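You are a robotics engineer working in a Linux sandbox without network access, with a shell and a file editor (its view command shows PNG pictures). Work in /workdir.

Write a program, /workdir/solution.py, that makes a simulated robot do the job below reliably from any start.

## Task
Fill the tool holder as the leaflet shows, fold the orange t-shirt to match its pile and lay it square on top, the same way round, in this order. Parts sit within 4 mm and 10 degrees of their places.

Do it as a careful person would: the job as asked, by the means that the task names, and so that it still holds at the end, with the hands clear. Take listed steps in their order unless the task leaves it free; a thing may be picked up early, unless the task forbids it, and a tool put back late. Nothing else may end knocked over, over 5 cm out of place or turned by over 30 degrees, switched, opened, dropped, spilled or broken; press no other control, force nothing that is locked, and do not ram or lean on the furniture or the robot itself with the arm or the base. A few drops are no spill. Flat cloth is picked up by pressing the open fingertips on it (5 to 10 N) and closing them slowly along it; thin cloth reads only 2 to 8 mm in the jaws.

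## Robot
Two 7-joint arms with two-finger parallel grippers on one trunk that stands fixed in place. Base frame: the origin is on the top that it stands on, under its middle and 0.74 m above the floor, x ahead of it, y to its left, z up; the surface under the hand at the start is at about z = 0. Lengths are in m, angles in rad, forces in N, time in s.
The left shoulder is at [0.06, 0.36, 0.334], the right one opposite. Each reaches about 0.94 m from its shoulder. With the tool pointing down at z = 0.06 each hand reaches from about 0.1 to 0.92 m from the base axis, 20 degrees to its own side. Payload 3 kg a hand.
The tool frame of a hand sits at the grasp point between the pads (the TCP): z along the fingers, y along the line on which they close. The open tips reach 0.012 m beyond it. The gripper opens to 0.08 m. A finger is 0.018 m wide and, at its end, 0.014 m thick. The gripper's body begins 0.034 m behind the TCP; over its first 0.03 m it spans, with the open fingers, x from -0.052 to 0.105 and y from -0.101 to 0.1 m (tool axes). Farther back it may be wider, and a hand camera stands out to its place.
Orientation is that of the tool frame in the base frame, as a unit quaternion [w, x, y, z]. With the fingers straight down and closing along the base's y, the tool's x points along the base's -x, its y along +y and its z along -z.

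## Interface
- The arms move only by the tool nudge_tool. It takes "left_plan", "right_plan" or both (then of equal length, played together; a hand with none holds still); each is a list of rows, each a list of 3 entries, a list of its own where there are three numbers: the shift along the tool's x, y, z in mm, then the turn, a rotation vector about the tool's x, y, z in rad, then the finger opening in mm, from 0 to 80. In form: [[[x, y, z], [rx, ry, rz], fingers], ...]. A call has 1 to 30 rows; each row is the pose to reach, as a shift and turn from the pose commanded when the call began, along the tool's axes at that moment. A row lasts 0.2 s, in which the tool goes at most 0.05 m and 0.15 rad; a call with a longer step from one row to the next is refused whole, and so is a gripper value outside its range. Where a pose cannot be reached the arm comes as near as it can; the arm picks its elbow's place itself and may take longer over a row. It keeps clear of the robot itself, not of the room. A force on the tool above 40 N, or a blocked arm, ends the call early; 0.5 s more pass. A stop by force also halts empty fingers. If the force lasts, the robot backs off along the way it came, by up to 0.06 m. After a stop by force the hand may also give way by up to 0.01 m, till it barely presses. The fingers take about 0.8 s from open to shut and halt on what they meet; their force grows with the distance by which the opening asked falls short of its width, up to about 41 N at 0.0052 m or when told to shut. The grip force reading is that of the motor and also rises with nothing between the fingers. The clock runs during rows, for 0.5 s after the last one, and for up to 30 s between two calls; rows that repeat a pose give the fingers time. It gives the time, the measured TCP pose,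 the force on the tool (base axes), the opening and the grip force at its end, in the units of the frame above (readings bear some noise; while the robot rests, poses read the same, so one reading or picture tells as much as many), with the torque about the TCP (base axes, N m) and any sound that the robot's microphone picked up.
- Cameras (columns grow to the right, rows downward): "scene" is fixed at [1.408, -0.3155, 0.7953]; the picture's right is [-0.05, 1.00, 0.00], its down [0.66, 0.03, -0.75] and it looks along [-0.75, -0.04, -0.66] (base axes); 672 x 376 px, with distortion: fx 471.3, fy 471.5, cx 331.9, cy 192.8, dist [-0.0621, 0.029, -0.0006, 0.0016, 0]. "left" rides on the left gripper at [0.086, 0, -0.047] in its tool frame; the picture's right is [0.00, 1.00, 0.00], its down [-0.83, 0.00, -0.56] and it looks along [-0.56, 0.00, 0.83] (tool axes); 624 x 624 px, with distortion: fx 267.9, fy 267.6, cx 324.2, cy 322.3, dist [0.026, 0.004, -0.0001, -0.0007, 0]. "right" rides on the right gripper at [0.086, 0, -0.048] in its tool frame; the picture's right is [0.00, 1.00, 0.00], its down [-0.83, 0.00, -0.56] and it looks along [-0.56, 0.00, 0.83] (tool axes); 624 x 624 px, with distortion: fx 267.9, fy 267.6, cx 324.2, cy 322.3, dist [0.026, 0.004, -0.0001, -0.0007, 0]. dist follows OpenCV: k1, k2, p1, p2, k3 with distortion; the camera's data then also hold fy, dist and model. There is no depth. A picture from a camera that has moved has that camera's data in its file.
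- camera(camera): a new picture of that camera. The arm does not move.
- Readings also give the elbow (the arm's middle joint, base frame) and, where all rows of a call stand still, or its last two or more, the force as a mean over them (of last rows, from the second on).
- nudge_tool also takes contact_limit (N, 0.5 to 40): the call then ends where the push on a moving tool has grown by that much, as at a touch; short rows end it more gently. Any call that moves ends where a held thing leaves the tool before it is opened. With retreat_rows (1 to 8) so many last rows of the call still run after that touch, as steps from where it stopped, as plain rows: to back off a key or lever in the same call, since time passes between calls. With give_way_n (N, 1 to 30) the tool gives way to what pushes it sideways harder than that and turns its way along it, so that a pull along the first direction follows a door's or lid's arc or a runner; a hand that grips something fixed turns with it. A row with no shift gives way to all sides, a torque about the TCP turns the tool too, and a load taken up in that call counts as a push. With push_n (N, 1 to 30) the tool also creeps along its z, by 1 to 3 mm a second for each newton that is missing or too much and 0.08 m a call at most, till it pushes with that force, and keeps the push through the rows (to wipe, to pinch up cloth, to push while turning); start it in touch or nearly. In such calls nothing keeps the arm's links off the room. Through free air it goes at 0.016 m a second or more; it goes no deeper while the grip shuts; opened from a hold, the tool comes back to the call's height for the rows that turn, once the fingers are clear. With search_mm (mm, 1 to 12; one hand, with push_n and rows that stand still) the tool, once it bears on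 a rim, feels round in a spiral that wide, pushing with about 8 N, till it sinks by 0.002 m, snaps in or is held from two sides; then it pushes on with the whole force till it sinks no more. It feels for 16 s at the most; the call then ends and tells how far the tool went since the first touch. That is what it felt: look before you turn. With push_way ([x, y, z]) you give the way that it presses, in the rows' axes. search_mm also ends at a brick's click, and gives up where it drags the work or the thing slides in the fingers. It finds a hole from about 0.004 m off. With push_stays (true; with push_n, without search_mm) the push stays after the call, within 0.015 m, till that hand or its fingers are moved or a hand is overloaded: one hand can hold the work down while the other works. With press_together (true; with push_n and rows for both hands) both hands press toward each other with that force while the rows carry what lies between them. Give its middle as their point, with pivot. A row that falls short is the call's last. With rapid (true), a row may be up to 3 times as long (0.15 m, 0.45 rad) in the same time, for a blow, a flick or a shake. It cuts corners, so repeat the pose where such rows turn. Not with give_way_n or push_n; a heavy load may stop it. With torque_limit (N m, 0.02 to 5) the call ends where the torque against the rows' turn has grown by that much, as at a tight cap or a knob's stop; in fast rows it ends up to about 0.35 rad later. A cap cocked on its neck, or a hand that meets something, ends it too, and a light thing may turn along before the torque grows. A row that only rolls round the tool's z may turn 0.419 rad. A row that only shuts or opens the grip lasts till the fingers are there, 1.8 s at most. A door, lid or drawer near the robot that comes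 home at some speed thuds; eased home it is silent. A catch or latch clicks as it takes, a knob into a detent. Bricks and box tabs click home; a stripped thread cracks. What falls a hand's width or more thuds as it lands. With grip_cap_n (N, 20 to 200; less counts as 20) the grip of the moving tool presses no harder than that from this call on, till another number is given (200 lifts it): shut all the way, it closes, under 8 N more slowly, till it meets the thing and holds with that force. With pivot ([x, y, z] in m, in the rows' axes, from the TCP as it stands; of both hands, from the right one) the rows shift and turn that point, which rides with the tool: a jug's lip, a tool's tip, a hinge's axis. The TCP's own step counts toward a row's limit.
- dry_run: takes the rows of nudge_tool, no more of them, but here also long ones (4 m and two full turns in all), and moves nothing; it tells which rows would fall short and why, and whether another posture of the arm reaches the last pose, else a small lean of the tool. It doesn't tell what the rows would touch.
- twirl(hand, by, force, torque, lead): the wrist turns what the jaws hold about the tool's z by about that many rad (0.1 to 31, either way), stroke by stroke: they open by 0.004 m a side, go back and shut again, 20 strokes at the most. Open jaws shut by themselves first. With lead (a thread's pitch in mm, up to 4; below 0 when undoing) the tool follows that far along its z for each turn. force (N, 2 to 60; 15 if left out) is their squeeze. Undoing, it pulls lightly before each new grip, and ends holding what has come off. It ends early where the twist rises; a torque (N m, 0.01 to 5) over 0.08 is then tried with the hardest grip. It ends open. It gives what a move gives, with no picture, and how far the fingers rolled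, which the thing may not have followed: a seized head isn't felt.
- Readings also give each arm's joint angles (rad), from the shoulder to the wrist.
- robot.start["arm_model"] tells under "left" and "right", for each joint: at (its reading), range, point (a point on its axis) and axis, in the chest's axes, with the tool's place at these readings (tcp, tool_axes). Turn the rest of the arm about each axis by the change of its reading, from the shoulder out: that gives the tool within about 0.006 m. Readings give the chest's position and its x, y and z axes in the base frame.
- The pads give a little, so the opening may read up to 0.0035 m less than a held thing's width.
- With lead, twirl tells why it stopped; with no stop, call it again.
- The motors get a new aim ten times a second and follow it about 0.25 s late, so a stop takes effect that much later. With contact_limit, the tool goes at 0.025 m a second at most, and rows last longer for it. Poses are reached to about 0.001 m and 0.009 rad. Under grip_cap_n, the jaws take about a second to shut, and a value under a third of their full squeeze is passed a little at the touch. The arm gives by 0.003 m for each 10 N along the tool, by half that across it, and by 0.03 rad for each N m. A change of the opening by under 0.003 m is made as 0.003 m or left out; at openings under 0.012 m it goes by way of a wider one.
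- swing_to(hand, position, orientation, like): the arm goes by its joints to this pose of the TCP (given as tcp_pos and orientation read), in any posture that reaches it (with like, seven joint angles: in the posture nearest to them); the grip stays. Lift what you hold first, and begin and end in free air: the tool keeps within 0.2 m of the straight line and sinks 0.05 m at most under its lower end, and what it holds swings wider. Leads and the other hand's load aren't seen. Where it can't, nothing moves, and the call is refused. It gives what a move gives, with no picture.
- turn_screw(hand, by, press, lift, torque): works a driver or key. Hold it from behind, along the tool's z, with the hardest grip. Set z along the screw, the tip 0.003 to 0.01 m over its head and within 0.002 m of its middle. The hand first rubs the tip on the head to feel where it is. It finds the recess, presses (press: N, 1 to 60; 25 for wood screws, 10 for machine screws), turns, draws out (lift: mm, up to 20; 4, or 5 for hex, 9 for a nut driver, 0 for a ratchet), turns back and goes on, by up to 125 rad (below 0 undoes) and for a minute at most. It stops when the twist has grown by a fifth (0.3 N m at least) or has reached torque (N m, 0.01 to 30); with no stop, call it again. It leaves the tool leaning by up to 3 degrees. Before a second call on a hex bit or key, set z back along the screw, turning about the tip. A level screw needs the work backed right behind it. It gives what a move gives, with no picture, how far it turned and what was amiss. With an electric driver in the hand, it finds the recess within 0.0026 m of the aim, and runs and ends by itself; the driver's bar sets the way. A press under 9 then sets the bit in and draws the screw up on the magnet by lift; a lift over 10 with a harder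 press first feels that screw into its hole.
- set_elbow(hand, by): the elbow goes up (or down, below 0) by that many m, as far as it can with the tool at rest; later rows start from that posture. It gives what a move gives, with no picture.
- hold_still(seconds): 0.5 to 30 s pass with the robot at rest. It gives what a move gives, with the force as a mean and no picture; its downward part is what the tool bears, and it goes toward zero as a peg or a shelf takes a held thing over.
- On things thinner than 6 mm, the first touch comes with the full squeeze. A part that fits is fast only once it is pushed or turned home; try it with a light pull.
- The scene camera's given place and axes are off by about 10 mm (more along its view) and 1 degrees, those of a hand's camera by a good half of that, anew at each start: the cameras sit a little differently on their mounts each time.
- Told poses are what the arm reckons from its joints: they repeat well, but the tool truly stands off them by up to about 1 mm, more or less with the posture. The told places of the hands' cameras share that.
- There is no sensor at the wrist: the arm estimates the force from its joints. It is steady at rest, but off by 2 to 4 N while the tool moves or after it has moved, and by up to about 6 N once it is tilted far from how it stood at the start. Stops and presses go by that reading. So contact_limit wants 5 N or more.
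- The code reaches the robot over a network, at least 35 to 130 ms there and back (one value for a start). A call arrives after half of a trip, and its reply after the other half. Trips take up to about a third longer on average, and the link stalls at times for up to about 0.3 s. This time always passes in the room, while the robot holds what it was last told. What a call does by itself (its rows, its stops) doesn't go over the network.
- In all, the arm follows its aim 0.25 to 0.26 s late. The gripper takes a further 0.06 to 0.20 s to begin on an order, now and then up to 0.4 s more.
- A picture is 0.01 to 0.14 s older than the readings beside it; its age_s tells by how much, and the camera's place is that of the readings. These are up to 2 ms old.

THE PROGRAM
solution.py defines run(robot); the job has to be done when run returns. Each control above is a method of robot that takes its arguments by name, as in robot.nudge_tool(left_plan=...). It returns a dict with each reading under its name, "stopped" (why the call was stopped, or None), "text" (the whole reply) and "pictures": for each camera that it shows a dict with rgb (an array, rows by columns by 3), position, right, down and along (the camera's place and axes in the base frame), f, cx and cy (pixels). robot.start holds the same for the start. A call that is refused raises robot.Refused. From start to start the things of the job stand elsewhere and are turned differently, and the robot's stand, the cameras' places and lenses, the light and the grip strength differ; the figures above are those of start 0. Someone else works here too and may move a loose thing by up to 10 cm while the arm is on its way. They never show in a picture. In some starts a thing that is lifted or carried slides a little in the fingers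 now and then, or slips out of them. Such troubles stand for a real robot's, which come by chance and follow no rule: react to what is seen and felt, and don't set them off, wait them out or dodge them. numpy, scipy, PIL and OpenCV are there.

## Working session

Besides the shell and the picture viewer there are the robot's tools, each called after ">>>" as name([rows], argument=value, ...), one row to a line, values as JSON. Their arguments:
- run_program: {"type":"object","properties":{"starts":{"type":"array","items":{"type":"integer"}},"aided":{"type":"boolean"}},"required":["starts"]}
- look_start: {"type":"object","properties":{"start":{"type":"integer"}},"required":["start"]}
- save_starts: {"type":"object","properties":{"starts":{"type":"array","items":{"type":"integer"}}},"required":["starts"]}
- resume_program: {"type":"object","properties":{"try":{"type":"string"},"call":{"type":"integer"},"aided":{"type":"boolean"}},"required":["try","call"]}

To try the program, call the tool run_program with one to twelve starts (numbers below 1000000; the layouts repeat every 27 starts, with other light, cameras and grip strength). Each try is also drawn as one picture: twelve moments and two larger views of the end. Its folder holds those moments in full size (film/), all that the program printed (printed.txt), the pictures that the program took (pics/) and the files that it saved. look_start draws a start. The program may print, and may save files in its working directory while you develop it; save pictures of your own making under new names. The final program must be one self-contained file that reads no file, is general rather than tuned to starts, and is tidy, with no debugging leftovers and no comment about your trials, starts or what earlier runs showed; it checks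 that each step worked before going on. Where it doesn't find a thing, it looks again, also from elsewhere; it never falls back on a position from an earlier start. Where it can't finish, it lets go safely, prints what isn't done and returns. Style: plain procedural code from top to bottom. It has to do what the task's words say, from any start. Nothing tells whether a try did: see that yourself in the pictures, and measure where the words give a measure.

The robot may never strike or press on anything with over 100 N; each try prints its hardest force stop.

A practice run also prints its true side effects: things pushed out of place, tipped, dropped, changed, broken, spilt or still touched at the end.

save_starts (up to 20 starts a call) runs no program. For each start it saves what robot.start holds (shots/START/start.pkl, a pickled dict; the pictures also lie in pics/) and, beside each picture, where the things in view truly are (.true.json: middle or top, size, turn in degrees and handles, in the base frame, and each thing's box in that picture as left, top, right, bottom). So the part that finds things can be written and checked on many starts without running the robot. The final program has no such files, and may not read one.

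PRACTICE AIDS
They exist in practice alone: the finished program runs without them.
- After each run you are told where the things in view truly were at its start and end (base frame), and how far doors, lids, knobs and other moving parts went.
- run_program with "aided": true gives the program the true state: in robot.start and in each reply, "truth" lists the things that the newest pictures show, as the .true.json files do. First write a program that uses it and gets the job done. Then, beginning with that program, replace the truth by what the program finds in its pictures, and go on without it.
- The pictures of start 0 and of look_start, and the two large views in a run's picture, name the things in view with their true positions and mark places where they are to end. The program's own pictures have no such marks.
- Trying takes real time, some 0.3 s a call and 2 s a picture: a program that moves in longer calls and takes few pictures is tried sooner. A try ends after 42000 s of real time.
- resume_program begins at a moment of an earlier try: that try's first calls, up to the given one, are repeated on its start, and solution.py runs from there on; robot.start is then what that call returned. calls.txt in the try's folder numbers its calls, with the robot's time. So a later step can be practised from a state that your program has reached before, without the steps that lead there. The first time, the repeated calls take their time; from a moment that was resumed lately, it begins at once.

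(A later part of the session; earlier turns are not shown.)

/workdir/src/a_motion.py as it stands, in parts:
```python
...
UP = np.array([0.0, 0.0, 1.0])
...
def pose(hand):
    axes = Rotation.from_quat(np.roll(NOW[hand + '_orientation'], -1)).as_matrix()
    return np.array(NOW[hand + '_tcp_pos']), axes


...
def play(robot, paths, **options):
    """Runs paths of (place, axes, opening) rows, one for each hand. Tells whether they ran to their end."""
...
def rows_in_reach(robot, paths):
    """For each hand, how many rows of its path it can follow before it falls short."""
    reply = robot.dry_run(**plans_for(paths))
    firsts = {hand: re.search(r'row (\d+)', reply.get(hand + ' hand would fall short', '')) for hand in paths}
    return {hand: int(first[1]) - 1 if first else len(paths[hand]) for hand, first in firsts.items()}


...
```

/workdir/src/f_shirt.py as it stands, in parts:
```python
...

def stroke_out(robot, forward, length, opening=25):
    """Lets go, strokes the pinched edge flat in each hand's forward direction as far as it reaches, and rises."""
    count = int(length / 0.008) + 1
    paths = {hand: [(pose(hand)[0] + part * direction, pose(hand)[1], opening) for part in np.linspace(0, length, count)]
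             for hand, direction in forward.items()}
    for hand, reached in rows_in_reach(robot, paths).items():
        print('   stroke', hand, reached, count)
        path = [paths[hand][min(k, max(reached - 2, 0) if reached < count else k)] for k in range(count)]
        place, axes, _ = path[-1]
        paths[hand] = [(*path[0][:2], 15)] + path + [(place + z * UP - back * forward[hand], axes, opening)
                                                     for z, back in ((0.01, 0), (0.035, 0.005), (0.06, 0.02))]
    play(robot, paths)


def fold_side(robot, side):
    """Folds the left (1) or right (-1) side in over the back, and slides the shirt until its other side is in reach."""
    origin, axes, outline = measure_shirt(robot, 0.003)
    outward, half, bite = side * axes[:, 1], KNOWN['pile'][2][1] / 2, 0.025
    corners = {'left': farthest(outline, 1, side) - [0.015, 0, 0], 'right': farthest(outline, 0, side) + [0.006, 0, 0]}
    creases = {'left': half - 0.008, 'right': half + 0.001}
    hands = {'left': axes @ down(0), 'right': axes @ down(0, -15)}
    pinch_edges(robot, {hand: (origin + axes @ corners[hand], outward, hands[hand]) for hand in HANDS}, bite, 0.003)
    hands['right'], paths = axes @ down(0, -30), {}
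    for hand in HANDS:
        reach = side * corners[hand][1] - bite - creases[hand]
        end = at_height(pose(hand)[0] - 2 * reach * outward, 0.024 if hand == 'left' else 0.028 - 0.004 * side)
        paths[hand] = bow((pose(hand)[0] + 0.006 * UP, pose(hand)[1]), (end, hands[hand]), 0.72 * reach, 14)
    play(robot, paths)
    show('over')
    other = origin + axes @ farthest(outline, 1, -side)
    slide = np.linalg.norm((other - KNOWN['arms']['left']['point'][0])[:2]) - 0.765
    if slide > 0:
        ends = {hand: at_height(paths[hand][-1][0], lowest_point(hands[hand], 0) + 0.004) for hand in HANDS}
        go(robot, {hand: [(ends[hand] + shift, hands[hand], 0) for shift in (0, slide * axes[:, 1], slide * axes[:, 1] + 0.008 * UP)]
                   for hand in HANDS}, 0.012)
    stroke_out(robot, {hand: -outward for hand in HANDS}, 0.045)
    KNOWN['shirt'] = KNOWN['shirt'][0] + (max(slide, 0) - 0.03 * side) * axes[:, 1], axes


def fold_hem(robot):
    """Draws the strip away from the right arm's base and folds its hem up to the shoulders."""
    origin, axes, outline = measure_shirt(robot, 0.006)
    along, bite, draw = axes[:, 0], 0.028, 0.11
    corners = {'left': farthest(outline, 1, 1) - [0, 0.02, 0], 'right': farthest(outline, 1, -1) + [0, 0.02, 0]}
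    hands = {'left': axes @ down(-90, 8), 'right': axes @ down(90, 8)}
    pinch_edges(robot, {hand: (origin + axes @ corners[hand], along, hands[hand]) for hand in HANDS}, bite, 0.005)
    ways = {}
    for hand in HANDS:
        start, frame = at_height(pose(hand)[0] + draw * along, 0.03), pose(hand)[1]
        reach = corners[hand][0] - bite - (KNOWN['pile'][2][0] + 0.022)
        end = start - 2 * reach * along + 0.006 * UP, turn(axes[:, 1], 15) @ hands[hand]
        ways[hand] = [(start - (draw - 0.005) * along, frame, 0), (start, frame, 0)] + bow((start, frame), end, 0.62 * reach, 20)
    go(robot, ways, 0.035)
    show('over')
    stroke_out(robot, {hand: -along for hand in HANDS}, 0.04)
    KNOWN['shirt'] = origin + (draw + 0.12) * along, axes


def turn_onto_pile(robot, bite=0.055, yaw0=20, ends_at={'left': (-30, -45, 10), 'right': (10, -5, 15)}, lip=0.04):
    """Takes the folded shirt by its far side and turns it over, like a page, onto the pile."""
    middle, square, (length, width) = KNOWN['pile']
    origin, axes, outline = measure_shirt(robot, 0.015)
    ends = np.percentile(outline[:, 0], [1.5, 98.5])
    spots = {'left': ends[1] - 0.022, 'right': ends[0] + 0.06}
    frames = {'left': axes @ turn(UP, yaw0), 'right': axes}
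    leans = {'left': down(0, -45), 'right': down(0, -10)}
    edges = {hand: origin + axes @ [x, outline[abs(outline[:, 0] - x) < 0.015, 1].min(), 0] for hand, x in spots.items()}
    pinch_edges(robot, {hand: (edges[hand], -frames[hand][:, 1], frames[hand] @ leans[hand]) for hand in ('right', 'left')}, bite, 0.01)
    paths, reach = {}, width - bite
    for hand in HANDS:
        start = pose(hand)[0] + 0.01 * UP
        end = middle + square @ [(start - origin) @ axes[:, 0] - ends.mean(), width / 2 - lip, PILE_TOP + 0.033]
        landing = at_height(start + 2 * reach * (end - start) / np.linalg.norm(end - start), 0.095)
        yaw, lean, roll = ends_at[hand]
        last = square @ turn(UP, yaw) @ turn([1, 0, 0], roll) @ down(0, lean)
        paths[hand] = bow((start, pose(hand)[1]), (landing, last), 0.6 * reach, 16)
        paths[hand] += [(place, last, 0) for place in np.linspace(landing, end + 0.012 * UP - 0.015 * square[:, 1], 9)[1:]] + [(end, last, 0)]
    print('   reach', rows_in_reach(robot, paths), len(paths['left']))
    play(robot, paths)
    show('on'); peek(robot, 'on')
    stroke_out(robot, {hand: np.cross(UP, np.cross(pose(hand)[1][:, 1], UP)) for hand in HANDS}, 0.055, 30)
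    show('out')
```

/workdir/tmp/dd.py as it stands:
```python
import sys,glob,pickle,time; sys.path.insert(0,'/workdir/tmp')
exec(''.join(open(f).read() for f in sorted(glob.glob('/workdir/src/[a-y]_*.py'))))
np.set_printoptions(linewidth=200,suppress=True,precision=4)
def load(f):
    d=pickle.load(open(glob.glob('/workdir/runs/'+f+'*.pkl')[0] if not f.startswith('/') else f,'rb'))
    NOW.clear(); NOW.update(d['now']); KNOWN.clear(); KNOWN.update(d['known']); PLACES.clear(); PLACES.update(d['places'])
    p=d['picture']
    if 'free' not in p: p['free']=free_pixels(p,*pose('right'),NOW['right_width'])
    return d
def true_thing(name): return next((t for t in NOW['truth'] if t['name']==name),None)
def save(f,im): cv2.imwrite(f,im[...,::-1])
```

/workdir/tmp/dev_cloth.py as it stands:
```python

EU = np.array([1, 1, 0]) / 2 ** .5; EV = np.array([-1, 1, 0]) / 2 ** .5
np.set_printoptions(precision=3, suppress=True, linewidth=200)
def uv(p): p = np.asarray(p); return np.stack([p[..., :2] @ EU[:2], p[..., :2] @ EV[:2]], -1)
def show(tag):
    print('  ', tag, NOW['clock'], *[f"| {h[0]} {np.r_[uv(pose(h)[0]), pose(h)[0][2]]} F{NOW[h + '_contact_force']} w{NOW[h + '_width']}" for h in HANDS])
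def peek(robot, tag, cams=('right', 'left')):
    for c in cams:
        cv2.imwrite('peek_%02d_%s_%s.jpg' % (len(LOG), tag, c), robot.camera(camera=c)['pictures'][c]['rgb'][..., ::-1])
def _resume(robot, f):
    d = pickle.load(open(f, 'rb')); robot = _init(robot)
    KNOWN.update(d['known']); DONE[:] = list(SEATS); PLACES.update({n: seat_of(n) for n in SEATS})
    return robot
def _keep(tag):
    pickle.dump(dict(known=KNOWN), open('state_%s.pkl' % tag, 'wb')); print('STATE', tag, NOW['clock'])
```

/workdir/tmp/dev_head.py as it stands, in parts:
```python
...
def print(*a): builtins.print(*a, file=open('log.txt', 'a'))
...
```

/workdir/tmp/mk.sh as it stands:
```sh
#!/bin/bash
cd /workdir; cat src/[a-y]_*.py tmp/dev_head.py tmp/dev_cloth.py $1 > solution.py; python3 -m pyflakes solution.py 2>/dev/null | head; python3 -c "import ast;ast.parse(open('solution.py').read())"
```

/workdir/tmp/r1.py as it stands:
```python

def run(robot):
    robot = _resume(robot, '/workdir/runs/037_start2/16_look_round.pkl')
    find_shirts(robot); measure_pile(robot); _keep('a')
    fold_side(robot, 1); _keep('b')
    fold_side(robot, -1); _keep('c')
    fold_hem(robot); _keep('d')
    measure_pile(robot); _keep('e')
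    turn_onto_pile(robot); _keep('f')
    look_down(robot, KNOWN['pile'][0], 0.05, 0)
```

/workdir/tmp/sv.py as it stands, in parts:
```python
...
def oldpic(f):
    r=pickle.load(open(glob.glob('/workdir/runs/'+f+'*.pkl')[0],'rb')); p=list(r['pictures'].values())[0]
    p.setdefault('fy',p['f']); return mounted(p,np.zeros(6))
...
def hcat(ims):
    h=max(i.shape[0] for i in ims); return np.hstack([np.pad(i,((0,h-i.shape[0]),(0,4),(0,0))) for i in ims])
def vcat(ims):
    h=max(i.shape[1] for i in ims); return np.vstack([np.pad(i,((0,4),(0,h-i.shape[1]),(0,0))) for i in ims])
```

View /workdir/tmp/o.png

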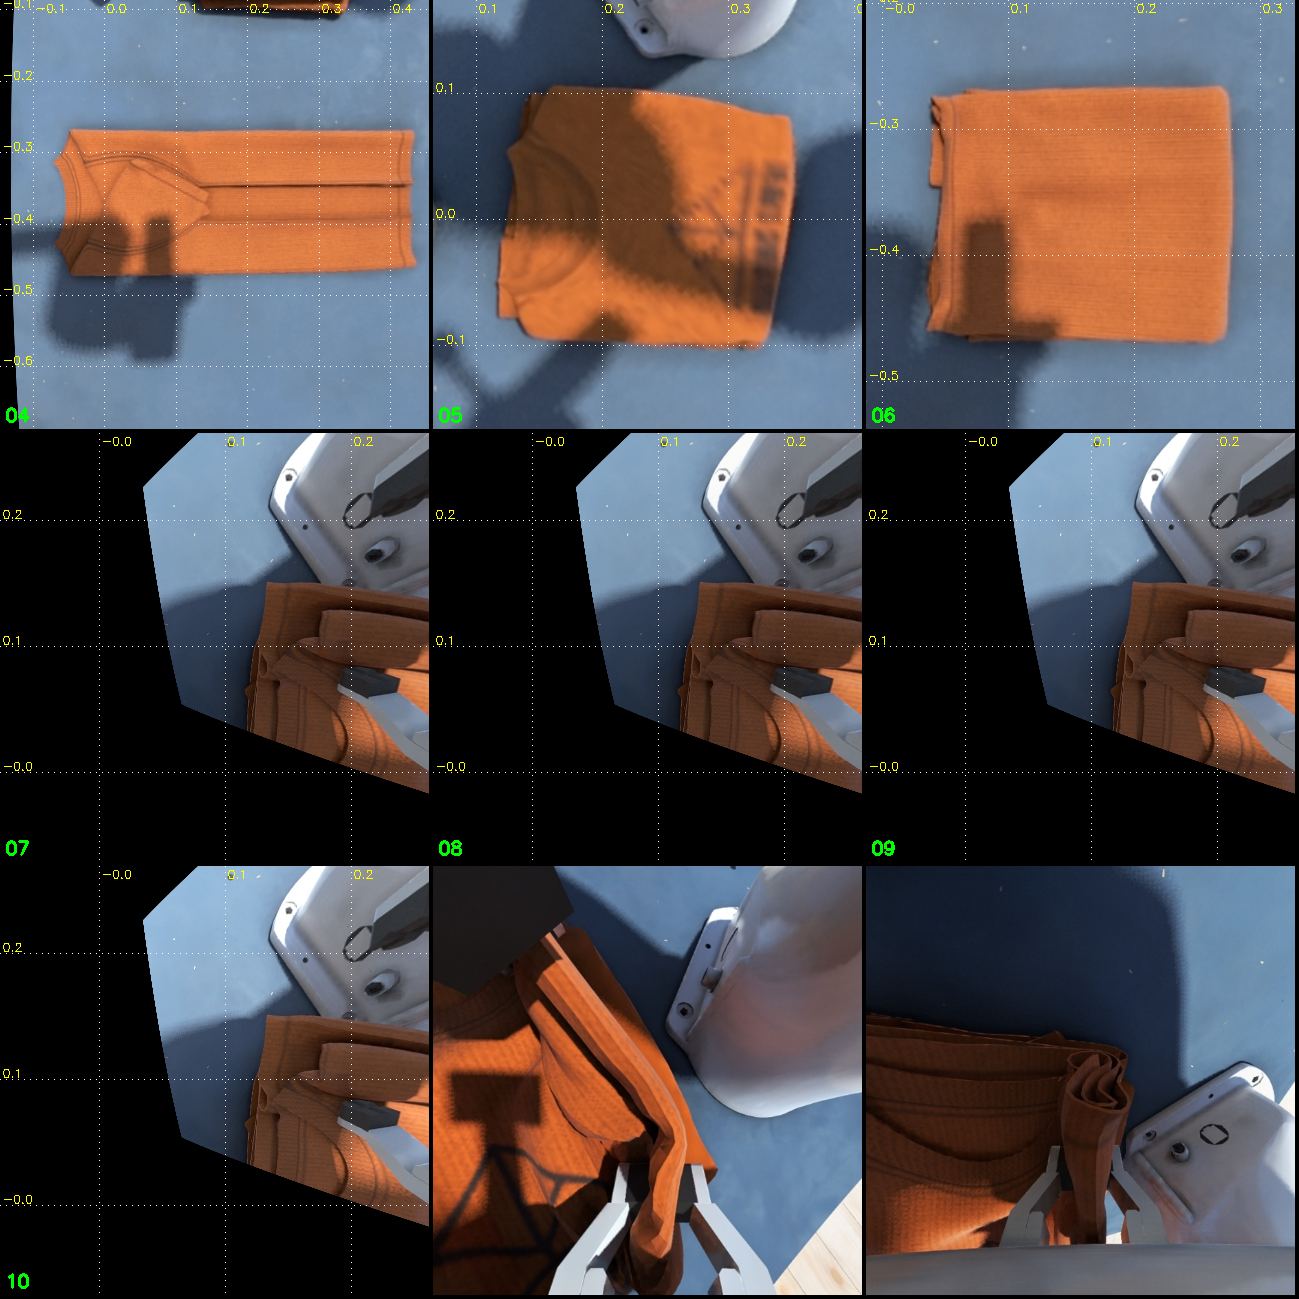

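```bash
cd /workdir; for r in 013 014 018 019 020 021 022 023 024 025; do echo "== $r $(head -1 runs/${r}_start2/calls.txt | cut -c1-50) calls=$(wc -l < runs/${r}_start2/calls.txt)"; sed -n '/^def run/,$p' runs/${r}_start2/solution.py | grep -vE "^\s*(snap|show|note|S\[|here|def run)" | cut -c1-170 | head -12; done
```

```text
== 013 1 3.0 s nudge_tool calls=65
    vc = -0.349; h = 'right'
    go(robot, {'left': [(B(0.55, -0.15, 0.3), down(-45))]}, step=0.045, turn=0.14)
    swing(robot, 'left', B(0.62, -0.2, 0.2), down(-135, 30))
    swing(robot, 'right', B(0.25, vc, 0.12), down(-45), [0.6, 0.4, 0, 2.3, 0, 0.5, 1.4])
    grab(robot, {h: (B(0.264, vc), EU, down(-45), 0.04)}, w=56, z=0.016, hover=0.055)
    go(robot, {h: [(B(0.224, vc, 0.06),), (B(0.21, vc, 0.15),), (B(0.19, vc, 0.24),), (B(0.19, vc, 0.33),)]}, step=0.025)
    c = np.array([0.165, 0.164, 0]); yaw = 40
    a = np.array([np.cos(np.radians(yaw)), np.sin(np.radians(yaw)), 0]); b = np.cross(UP, a)
    go(robot, {h: [(B(0.2, -0.25, 0.33), down(45)), (B(0.2, -0.12, 0.33), down(yaw + 90))]}, step=0.03, turn=0.12)
    R = down(yaw + 90)
    go(robot, {h: [(c - a * 0.11 + UP * 0.33, rot(b, 30) @ R)]}, step=0.02, turn=0.08)
    L = 0.225
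== 014 1 3.0 s nudge_tool calls=57
    vc = -0.349; h = 'right'
    go(robot, {'left': [(B(0.42, -0.12, 0.25), down(-70, 0), 80)]}, step=0.045, turn=0.14)
    swing(robot, 'right', B(0.16, vc, 0.12), down(45), [0.6, 0.4, 0, 2.3, 0, 0.5, 0])
    c = B(0.15, vc)
    go(robot, {h: [(c + UP * 0.1, None, 80), (c + UP * 0.045,)]})
    go(robot, {h: [(c + UP * 0.012,)]}, step=0.004, contact_limit=6)
    z = pose(h)[0][2] - 0.001
    for yaw in (135, 225):
        go(robot, {h: [(c + B(0.03, 0) * (yaw - 45) / 90 + UP * z, down(yaw))]}, turn=0.12)
    go(robot, {h: [(c + B(0.06, 0) + UP * 0.1,), (B(0.15, -0.55, 0.25), down(135))]}, step=0.045, turn=0.14)
    go(robot, {'left': [(B(0.22, -0.3, 0.25), down(-45, -20))]}, step=0.045, turn=0.14)
== 018 1 2.1 s swing_to calls=1
    swing(robot, 'left', B(0.11, -0.275, 0.2), down(-45), [1.2, 0.2, 0, 2.2, 0, 0.7, 0.3])
    swing(robot, 'right', B(0.11, -0.435, 0.2), down(135), [0.3, -0.3, 0, 2.5, 0, 0.8, -2.0])
    go(robot, {'left': [(B(0.11, -0.275, 0.3),)], 'right': [(B(0.11, -0.435, 0.3),)]})
    print(dry(robot, {'left': [(B(0.0, -0.275 + 0.03 * i, 0.3), down(-45), 0) for i in range(10)]})[1][:600])
    R0 = {'left': down(-45), 'right': down(135)}
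    for roll, lean in ((0, 0), (30, 0), (30, 15), (30, 30), (45, 20), (15, 30)):
        for vl in (-0.09, -0.06, -0.03, 0.0, 0.03):
            paths = {}
            for h, v in (('left', vl), ('right', vl - 0.16)):
                R = rot(EV, roll) @ rot(EU, lean) @ R0[h]
                p0 = pose(h)[0]
                paths[h] = [(p0 + t * (B(0.14, v, 0.3) - p0), rot(EV, roll * t) @ rot(EU, lean * t) @ R0[h], 0) for t in np.linspace(0, 1, 9)[1:]]
== 019 1 2.2 s swing_to calls=36
    swing(robot, 'left', B(0.3, -0.2, 0.3), down(-45), [0.8, 0.2, 0, 2.2, 0, 0.7, 0.0])
    go(robot, {'right': [(B(0.15, -0.55, 0.3), down(70)), (B(0.11, -0.435, 0.3), down(135))]}, step=0.045, turn=0.14)
    go(robot, {'left': [(B(0.11, -0.275, 0.3),)]})
    print(dry(robot, {'left': [(B(0.0, -0.275 + 0.03 * i, 0.3), down(-45), 0) for i in range(10)]})[1][:600])
    R0 = {'left': down(-45), 'right': down(135)}
    for roll, lean in ((0, 0), (30, 0), (30, 15), (30, 30), (45, 20), (15, 30)):
        for vl in (-0.09, -0.06, -0.03, 0.0, 0.03):
            paths = {}
            for h, v in (('left', vl), ('right', vl - 0.16)):
                R = rot(EV, roll) @ rot(EU, lean) @ R0[h]
                p0 = pose(h)[0]
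                paths[h] = [(p0 + t * (B(0.14, v, 0.3) - p0), rot(EV, roll * t) @ rot(EU, lean * t) @ R0[h], 0) for t in np.linspace(0, 1, 9)[1:]]
== 020 1 3.0 s nudge_tool calls=68
    h = 'right'
    go(robot, {'left': [(B(0.42, -0.12, 0.25), down(-70, 0), 80)]}, step=0.045, turn=0.14)
    aim(robot, h, B(0.23, -0.355, 0.12), down(45))
    c = B(0.23, -0.355)
    go(robot, {h: [(c + UP * 0.045, None, 80)]})
    go(robot, {h: [(c + UP * 0.012,)]}, step=0.004, contact_limit=6)
    z = pose(h)[0][2] - 0.001
    go(robot, {h: [(c + B(0.10, 0.05, z),), (c + B(0.10, 0.05, 0.12),)]}, step=0.025)
    R = {'left': rot(EU, 22) @ down(-45), 'right': rot(EU, 22) @ down(135)}
    aim(robot, 'right', B(0.2, -0.45, 0.12), R['right'])
    aim(robot, 'left', B(0.2, -0.2, 0.12), R['left'])
== 021 1 3.0 s nudge_tool calls=84
    R = {'left': rot(EU, 22) @ down(-45), 'right': rot(EU, 22) @ down(135)}
    off = {'left': 0.076, 'right': -0.076}
    vc = -0.308; ue = 0.186
    go(robot, {h: [(B(ue, vc + off[h], 0.08), R[h], 55)] for h in H2})
    grab(robot, {h: (B(ue, vc + off[h]), EU * -1, R[h], 0.035) for h in H2}, w=55, z=0.021, hover=0.06)
    go(robot, {h: [(B(ue + 0.04, vc + off[h], 0.10),), (B(ue + 0.04, vc + off[h], 0.31), rot(EV, 35) @ R[h])] for h in H2}, step=0.035)
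    vc = -0.076
    go(robot, {h: [(B(0.14, vc + off[h], 0.32),)] for h in H2}, step=0.025)
    go(robot, {h: [(B(0.15, vc + off[h], 0.30),), (B(0.23, vc + off[h], 0.24),)] for h in H2}, step=0.025)
    go(robot, {h: [(B(0.33, vc + off[h], 0.14),), (B(0.37, vc + off[h], 0.075),)] for h in H2}, step=0.025)
== 022 1 3.0 s nudge_tool calls=95
    go(robot, {h: [(pose(h)[0] + B(0.003, 0), None, 30), (pose(h)[0] + B(0.006, 0), None, 30), (pose(h)[0] + B(0.01, 0), None, 30), (pose(h)[0] + B(0.05, 0, 0.05), None, 
    aim(robot, 'left', B(0.62, 0.0, 0.2), down(-135, 10))
    h = 'right'
    c = B(0.26, -0.05)
    aim(robot, h, c + UP * 0.15, down(135))
    go(robot, {h: [(c + UP * 0.095, None, 80)]})
    go(robot, {h: [(c + UP * 0.05,)]}, step=0.004, contact_limit=5)
    z = pose(h)[0][2]
    go(robot, {h: [(c + B(-0.02, 0.05, z),)]}, step=0.015)
    go(robot, {h: [(c + B(-0.02, 0.05, z), down(165))]}, step=0.015)
== 023 1 3.0 s nudge_tool calls=82
    h = 'right'
    go(robot, {'left': [(B(0.3, -0.1, 0.25),)]}, step=0.045)
    R = down(225)
    c = B(0.385, -0.365)
    aim(robot, h, c + UP * 0.1, R)
    go(robot, {h: [(c + UP * 0.045,)]})
    go(robot, {h: [(c + UP * 0.01,)]}, step=0.004, contact_limit=8)
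    z = pose(h)[0][2]
    play(robot, {h: [(c + UP * z + EV * (80 - w) / 2000, R, w) for w in range(74, 30, -6)]})
    play(robot, {h: [(c + UP * z + EV * (80 - w) / 2000, R, w) for w in (26, 20, 14, 8, 0, 0, 0)]})
    go(robot, {h: [(c + UP * 0.09 + EV * 0.02,)]}, step=0.02)
== 024 1 3.0 s nudge_tool calls=86
    h = 'right'
    go(robot, {'left': [(B(0.3, -0.1, 0.25),)]}, step=0.045)
    aim(robot, 'left', B(0.6, 0.0, 0.16), down(-150, 15))
    R = down(45)
    c = B(0.305, -0.243)
    aim(robot, h, c + UP * 0.1, R)
    go(robot, {h: [(c + UP * 0.045,)]})
    go(robot, {h: [(c + UP * 0.01,)]}, step=0.004, contact_limit=8)
    z = pose(h)[0][2]
    play(robot, {h: [(c + UP * z - EV * (80 - max(w, 14)) / 2000, R, w) for w in list(range(74, 7, -6)) + [0, 0, 0]]})
    c = c - EV * 0.033
    go(robot, {h: [(c + B(-0.03, 0.03, 0.05),), (B(0.24, -0.19, 0.095),)]}, step=0.02)
== 025 1 3.0 s nudge_tool calls=90
    W = 66
    R = {'left': down(225), 'right': down(45)}
    C = {'left': B(0.385, -0.243), 'right': B(0.225, -0.238)}
    go(robot, {'left': [(B(0.35, -0.12, 0.25),)]}, step=0.045)
    aim(robot, 'right', C['right'] + UP * 0.1, R['right'])
    aim(robot, 'left', C['left'] + UP * 0.1 + EU * 0.04, R['left'])
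    go(robot, {h: [(C[h] + UP * 0.045, None, W)] for h in H2})
    go(robot, {h: [(C[h] + UP * 0.019,)] for h in H2}, step=0.008)
    play(robot, {h: [(C[h] + UP * 0.019 - EV * (W - max(w, 14)) / 2000, R[h], w) for w in list(range(W - 6, 7, -6)) + [0, 0, 0]] for h in H2})
    C = {h: C[h] - EV * (W - 14) / 2000 + EU * (0.003 if h == 'left' else -0.003) for h in H2}
    Q = {h: rot(EU, 15) @ R[h] for h in H2}
    go(robot, {h: [(C[h] + B(-0.04, 0.03, 0.05),), (C[h] + B(-0.072, 0.08, 0.085),)] for h in H2}, step=0.02)
```

```bash
cd /workdir/tmp; ls ../runs/021_start2/*.pkl ../runs/025_start2/*.pkl ../runs/014_start2/*.pkl ../runs/020_start2/*.pkl | xargs -n1 basename | tr '\n' ' '; cat > a.py <<'E'
from sv import *
ims=[]
for r in ('014','021','025'):
    fs=sorted(glob.glob('/workdir/runs/%s_start2/[0-9]*.pkl'%r)); fs=[f for f in fs if 'scene' not in f]
    pick=[fs[0],fs[len(fs)//2],fs[-1]]
    row=[]
    for f in pick:
        p=list(pickle.load(open(f,'rb'))['pictures'].values())[0]; im=cv2.resize(p['rgb'][:520],(360,300)).copy(); cv2.putText(im,r+f.split('/')[-1],(3,15),0,0.5,(0,255,0)); row.append(im)
    ims.append(hcat(row))
save('/workdir/tmp/o.png',vcat(ims))
E
python3 a.py
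```

```text
00_top_left.pkl 01_turn_scene.pkl 02_top_left.pkl 03_turn_scene.pkl 04_top_left.pkl 05_done_scene.pkl 00_top_left.pkl 01_top_left.pkl 02_top_right.pkl 00_grab_scene.pkl 01_hang_scene.pkl 02_hang_right.pkl 03_hang_left.pkl 04_over_scene.pkl 05_mid_scene.pkl 06_laid_scene.pkl 07_laid_left.pkl 00_b_left.pkl 01_d_left.pkl 02_e_left.pkl 03_e_scene.pkl 04_g_left.pkl 05_g_scene.pkl 06_h_left.pkl 07_h_scene.pkl 08_pile_right.pkl 
```

View /workdir/tmp/o.png

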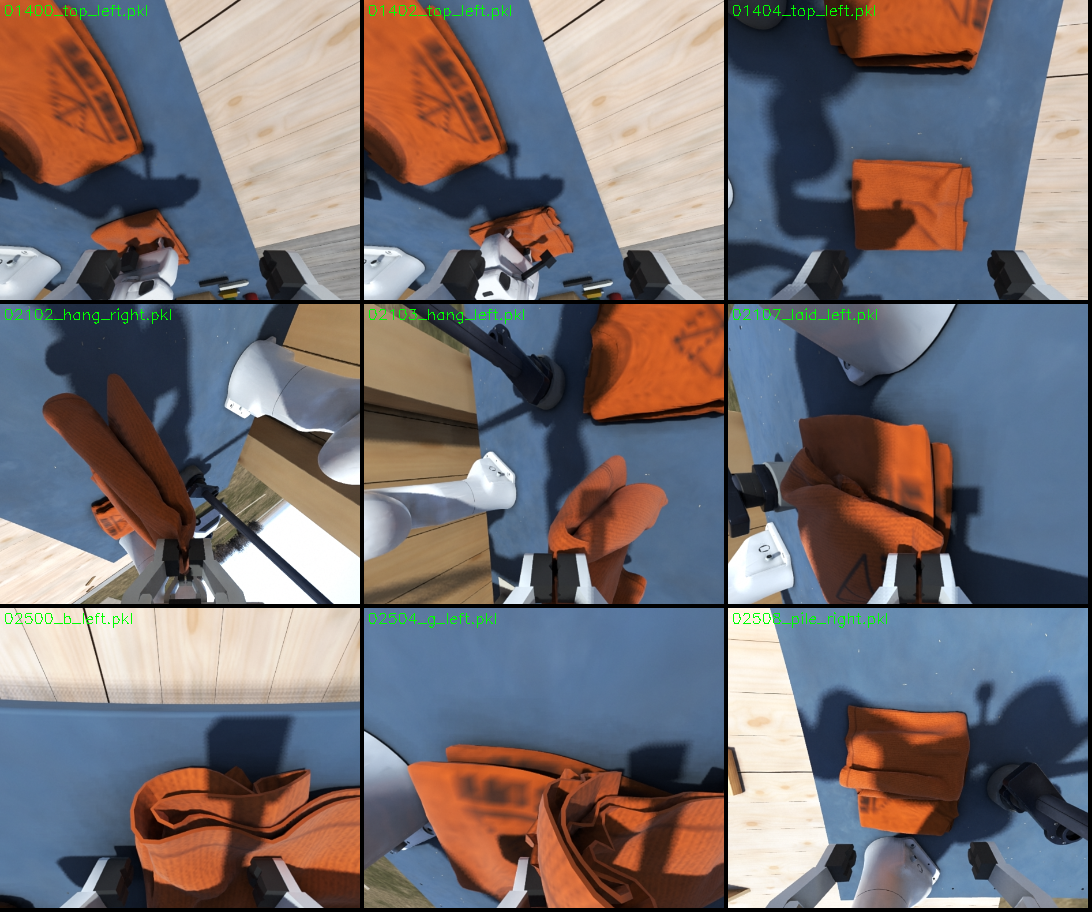

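```bash
cd /workdir; sed -n '219,226p;250,258p' runs/041_start2/calls.txt | tr '\n' ';'; python3 - <<'E'
s=open('src/f_shirt.py').read()
old=s[s.index("def stroke_out"):s.index("def fold_side")]
new='''def stroke_rows(hand, forward, length, opening):
    """Rows that let go, stroke forward and back away upward while the front finger stays put."""
    place, axes = pose(hand)
    rows = [(place, axes, 15)] + [(place + part * length * forward, axes, opening) for part in (0.1, 0.3, 0.55, 0.8, 1)]
    return rows + [(place + (length - back) * forward + z * UP, axes, opening + wider)
                   for back, z, wider in ((0.003, 0.01, 6), (0.013, 0.025, 26), (0.025, 0.042, 50), (0.045, 0.06, 50))]


def stroke_out(robot, forward, length, opening=25):
    """Lets go and strokes the pinched edge flat in each hand's forward direction, as far as that hand reaches."""
    lengths = dict.fromkeys(forward, length)
    while True:
        paths = {hand: stroke_rows(hand, forward[hand], lengths[hand], opening) for hand in forward}
        short = [hand for hand, count in rows_in_reach(robot, paths).items() if count < len(paths[hand]) and lengths[hand] > 0]
        if not short:
            print('   stroke', lengths)
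            return play(robot, paths)
        lengths.update({hand: max(lengths[hand] - 0.012, 0) for hand in short})


'''
s=s.replace(old,new)
s=s.replace("creases = {'left': half - 0.008, 'right': half + 0.001}","creases = {'left': half - (0.006 if side > 0 else 0.026), 'right': half + 0.001}")
s=s.replace("KNOWN['pile'][2][0] + 0.022","KNOWN['pile'][2][0] + 0.03")
s=s.replace("bite=0.055, yaw0=20","bite=0.044, yaw0=10").replace("lip=0.04)","lip=0.045)").replace("HANDS}, 0.055, 30)","HANDS}, 0.045, 30)")
open('src/f_shirt.py','w').write(s)
E
tmp/mk.sh tmp/r1.py
```

```text
219 339.4 s dry_run;220 351.6 s nudge_tool;221 354.4 s swing_to;222 355.2 s nudge_tool;223 356.6 s nudge_tool;224 358.4 s swing_to;225 359.2 s nudge_tool;226 359.6 s camera;250 405.7 s nudge_tool;251 405.8 s dry_run;252 413.4 s nudge_tool;253 416.6 s swing_to;254 417.4 s nudge_tool;255 418.8 s nudge_tool;256 421.7 s swing_to;257 424.6 s swing_to;258 425.4 s nudge_tool;
```

>>> resume_program(try="037_start2", call=196)

```text
start 2: the program ran to its end; ended at 459 s after 86 calls; force stops 0; side effects: crew tee is still touched; picture: runs/042_start2/film.png
truly, at the start (base frame, m): chalk reel middle [0.88, -0.347, 0.016], turned 143.0 degrees; pocket tape middle [0.802, -0.402, 0.015], turned 140.0 degrees; plumb bob middle [0.751, -0.324, 0.013], turned 132.0 degrees; white crayon middle [0.741, -0.263, 0.009], turned 135.0 degrees; black crayon middle [0.661, -0.269, 0.009], turned 133.0 degrees; chalk flask middle [0.9, -0.477, 0.051], turned 157.0 degrees; orange t-shirt middle [0.418, -0.19, 0.002], its own corners (two of the hem, then the upper outer ends) [[0.473, 0.122, 0.002], [0.73, -0.136, 0.003], [0.522, -0.474, 0.003], [0.134, -0.086, 0.003]], the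 middle of its top edge [0.259, -0.349, 0.002], 100% lying open; tool holder leaflet middle [0.52, -0.769, 0.133], turned 137.0 degrees
truly, at the end (base frame, m): chalk reel middle [0.766, -0.498, 0.053], turned 135.0 degrees; pocket tape middle [0.686, -0.417, 0.052], turned 45.0 degrees; plumb bob middle [0.668, -0.512, 0.049], turned -44.0 degrees; white crayon middle [0.739, -0.583, 0.064], turned -19.0 degrees; black crayon middle [0.705, -0.55, 0.064], turned -11.0 degrees; chalk flask middle [0.626, -0.472, 0.059], turned 125.0 degrees; orange t-shirt middle [0.171, 0.182, 0.053], its own corners (two of the hem, then the upper outer ends) [[0.123, 0.057, 0.044], [0.083, 0.132, 0.05], [0.172, 0.106, 0.053], [0.14, 0.162, 0.05]], the middle of its top edge [0.079, 0.097, 0.045], 29% lying open; folded orange t-shirt middle [0.159, 0.169, 0.031], turned 132.0 degrees; folded orange t-shirt middle [0.165, 0.168, 0.01], turned 128.0 degrees
```

```bash
cd /workdir; ls; ls runs | tail -20; cat runs/042_start2/log.txt | tail -60
```

```text
pics
runs
shots
solution.py
src
start0
tmp
035_start21
035_start22
035_start23
035_start24
035_start25
035_start26
036_start2
036_start20
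036_start25
037_start12
037_start15
037_start16
037_start2
037_start20
037_start21
038_start2
039_start25
040_start25
041_start2
042_start2
   0 find_shirts None 308.7 None
   1 look_down None 316.1 None
pile [0.236 0.   ] -5.25 [0.236 0.21 ]
STATE a 316.1
   2 look_down None 320.7 None
shirt [-0.076 -0.431] 0.25 [-0.   -0.28] [0.499 0.281]
   pinched 333.5 | l [ 0.405 -0.273  0.014] F[-0.7, -0.4, 4.4] w0.0044 | r [ 0.052 -0.174  0.016] F[-2.0, 0.5, 3.1] w0.0032
   over 336.9 | l [ 0.406 -0.386  0.022] F[3.1, 2.3, 0.7] w0.0044 | r [ 0.054 -0.474  0.022] F[-1.7, -1.1, 1.2] w0.0032
   stroke {'left': 0.045, 'right': 0.045}
STATE b 346.6
   3 look_down None 354.1 None
shirt [-0.075 -0.364] -0.25 [-0.001 -0.28 ] [0.502 0.1  ]
   pinched 367.6 | l [ 0.407 -0.518  0.015] F[1.2, -2.7, 3.5] w0.0053 | r [ 0.054 -0.619  0.016] F[0.0, -1.5, 2.8] w0.0034
   over 371.0 | l [ 0.408 -0.374  0.023] F[1.5, -0.7, 0.7] w0.0051 | r [ 0.056 -0.321  0.03 ] F[0.0, -1.6, 1.0] w0.0024
   stroke {'left': 0.045, 'right': 0.045}
STATE c 378.5
   4 look_down None 385.7 None
shirt [-0.068 -0.372] 3.500000000000007 [-0.002 -0.101] [0.497 0.099]
   pinched 399.2 | l [ 0.395 -0.272  0.017] F[3.0, 1.7, 2.4] w0.0036 | r [ 0.403 -0.412  0.017] F[1.3, 0.6, 3.7] w0.0048
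   text 404.8 ['left hand out of reach, approached as far as the arm can: row 23 (row 23: the arm would meet the other arm; short by 0.011 m and 0.0 rad)']
   over 404.8 | l [ 0.109 -0.289  0.064] F[2.9, -2.0, -1.6] w0.0034 | r [ 0.113 -0.429  0.054] F[-0.4, 0.5, -0.4] w0.0032
   stroke {'left': 0.028, 'right': 0.04}
STATE d 407.8
   5 look_down None 419.8 None
pile [0.236 0.   ] -5.0 [0.236 0.21 ]
STATE e 419.8
   6 look_down None 424.2 None
shirt [ 0.036 -0.368] 3.75 [-0.001 -0.099] [0.261 0.096]
   pinched 438.9 | l [ 0.269 -0.407  0.023] F[4.1, -2.5, 3.4] w0.0087 | r [ 0.101 -0.419  0.022] F[2.3, -2.2, 5.8] w0.0087
   reach {'left': 25, 'right': 25} 25
   on 444.6 | l [0.341 0.053 0.074] F[-0.5, 0.0, 0.7] w0.0085 | r [0.171 0.067 0.075] F[-0.1, -0.8, 1.3] w0.0087
   stroke {'left': 0.045, 'right': 0.045}
   out 452.4 | l [0.34  0.052 0.133] F[0.4, -2.0, -1.2] w0.0801 | r [0.17  0.068 0.135] F[-1.1, 0.2, 0.2] w0.0799
STATE f 452.4
   text 458.4 ['right hand out of reach, approached as far as the arm can: row 6 (row 6: the arm would meet the other arm; short by 0.004 m and 0.0 rad)']
   7 look_down None 458.4 None
```

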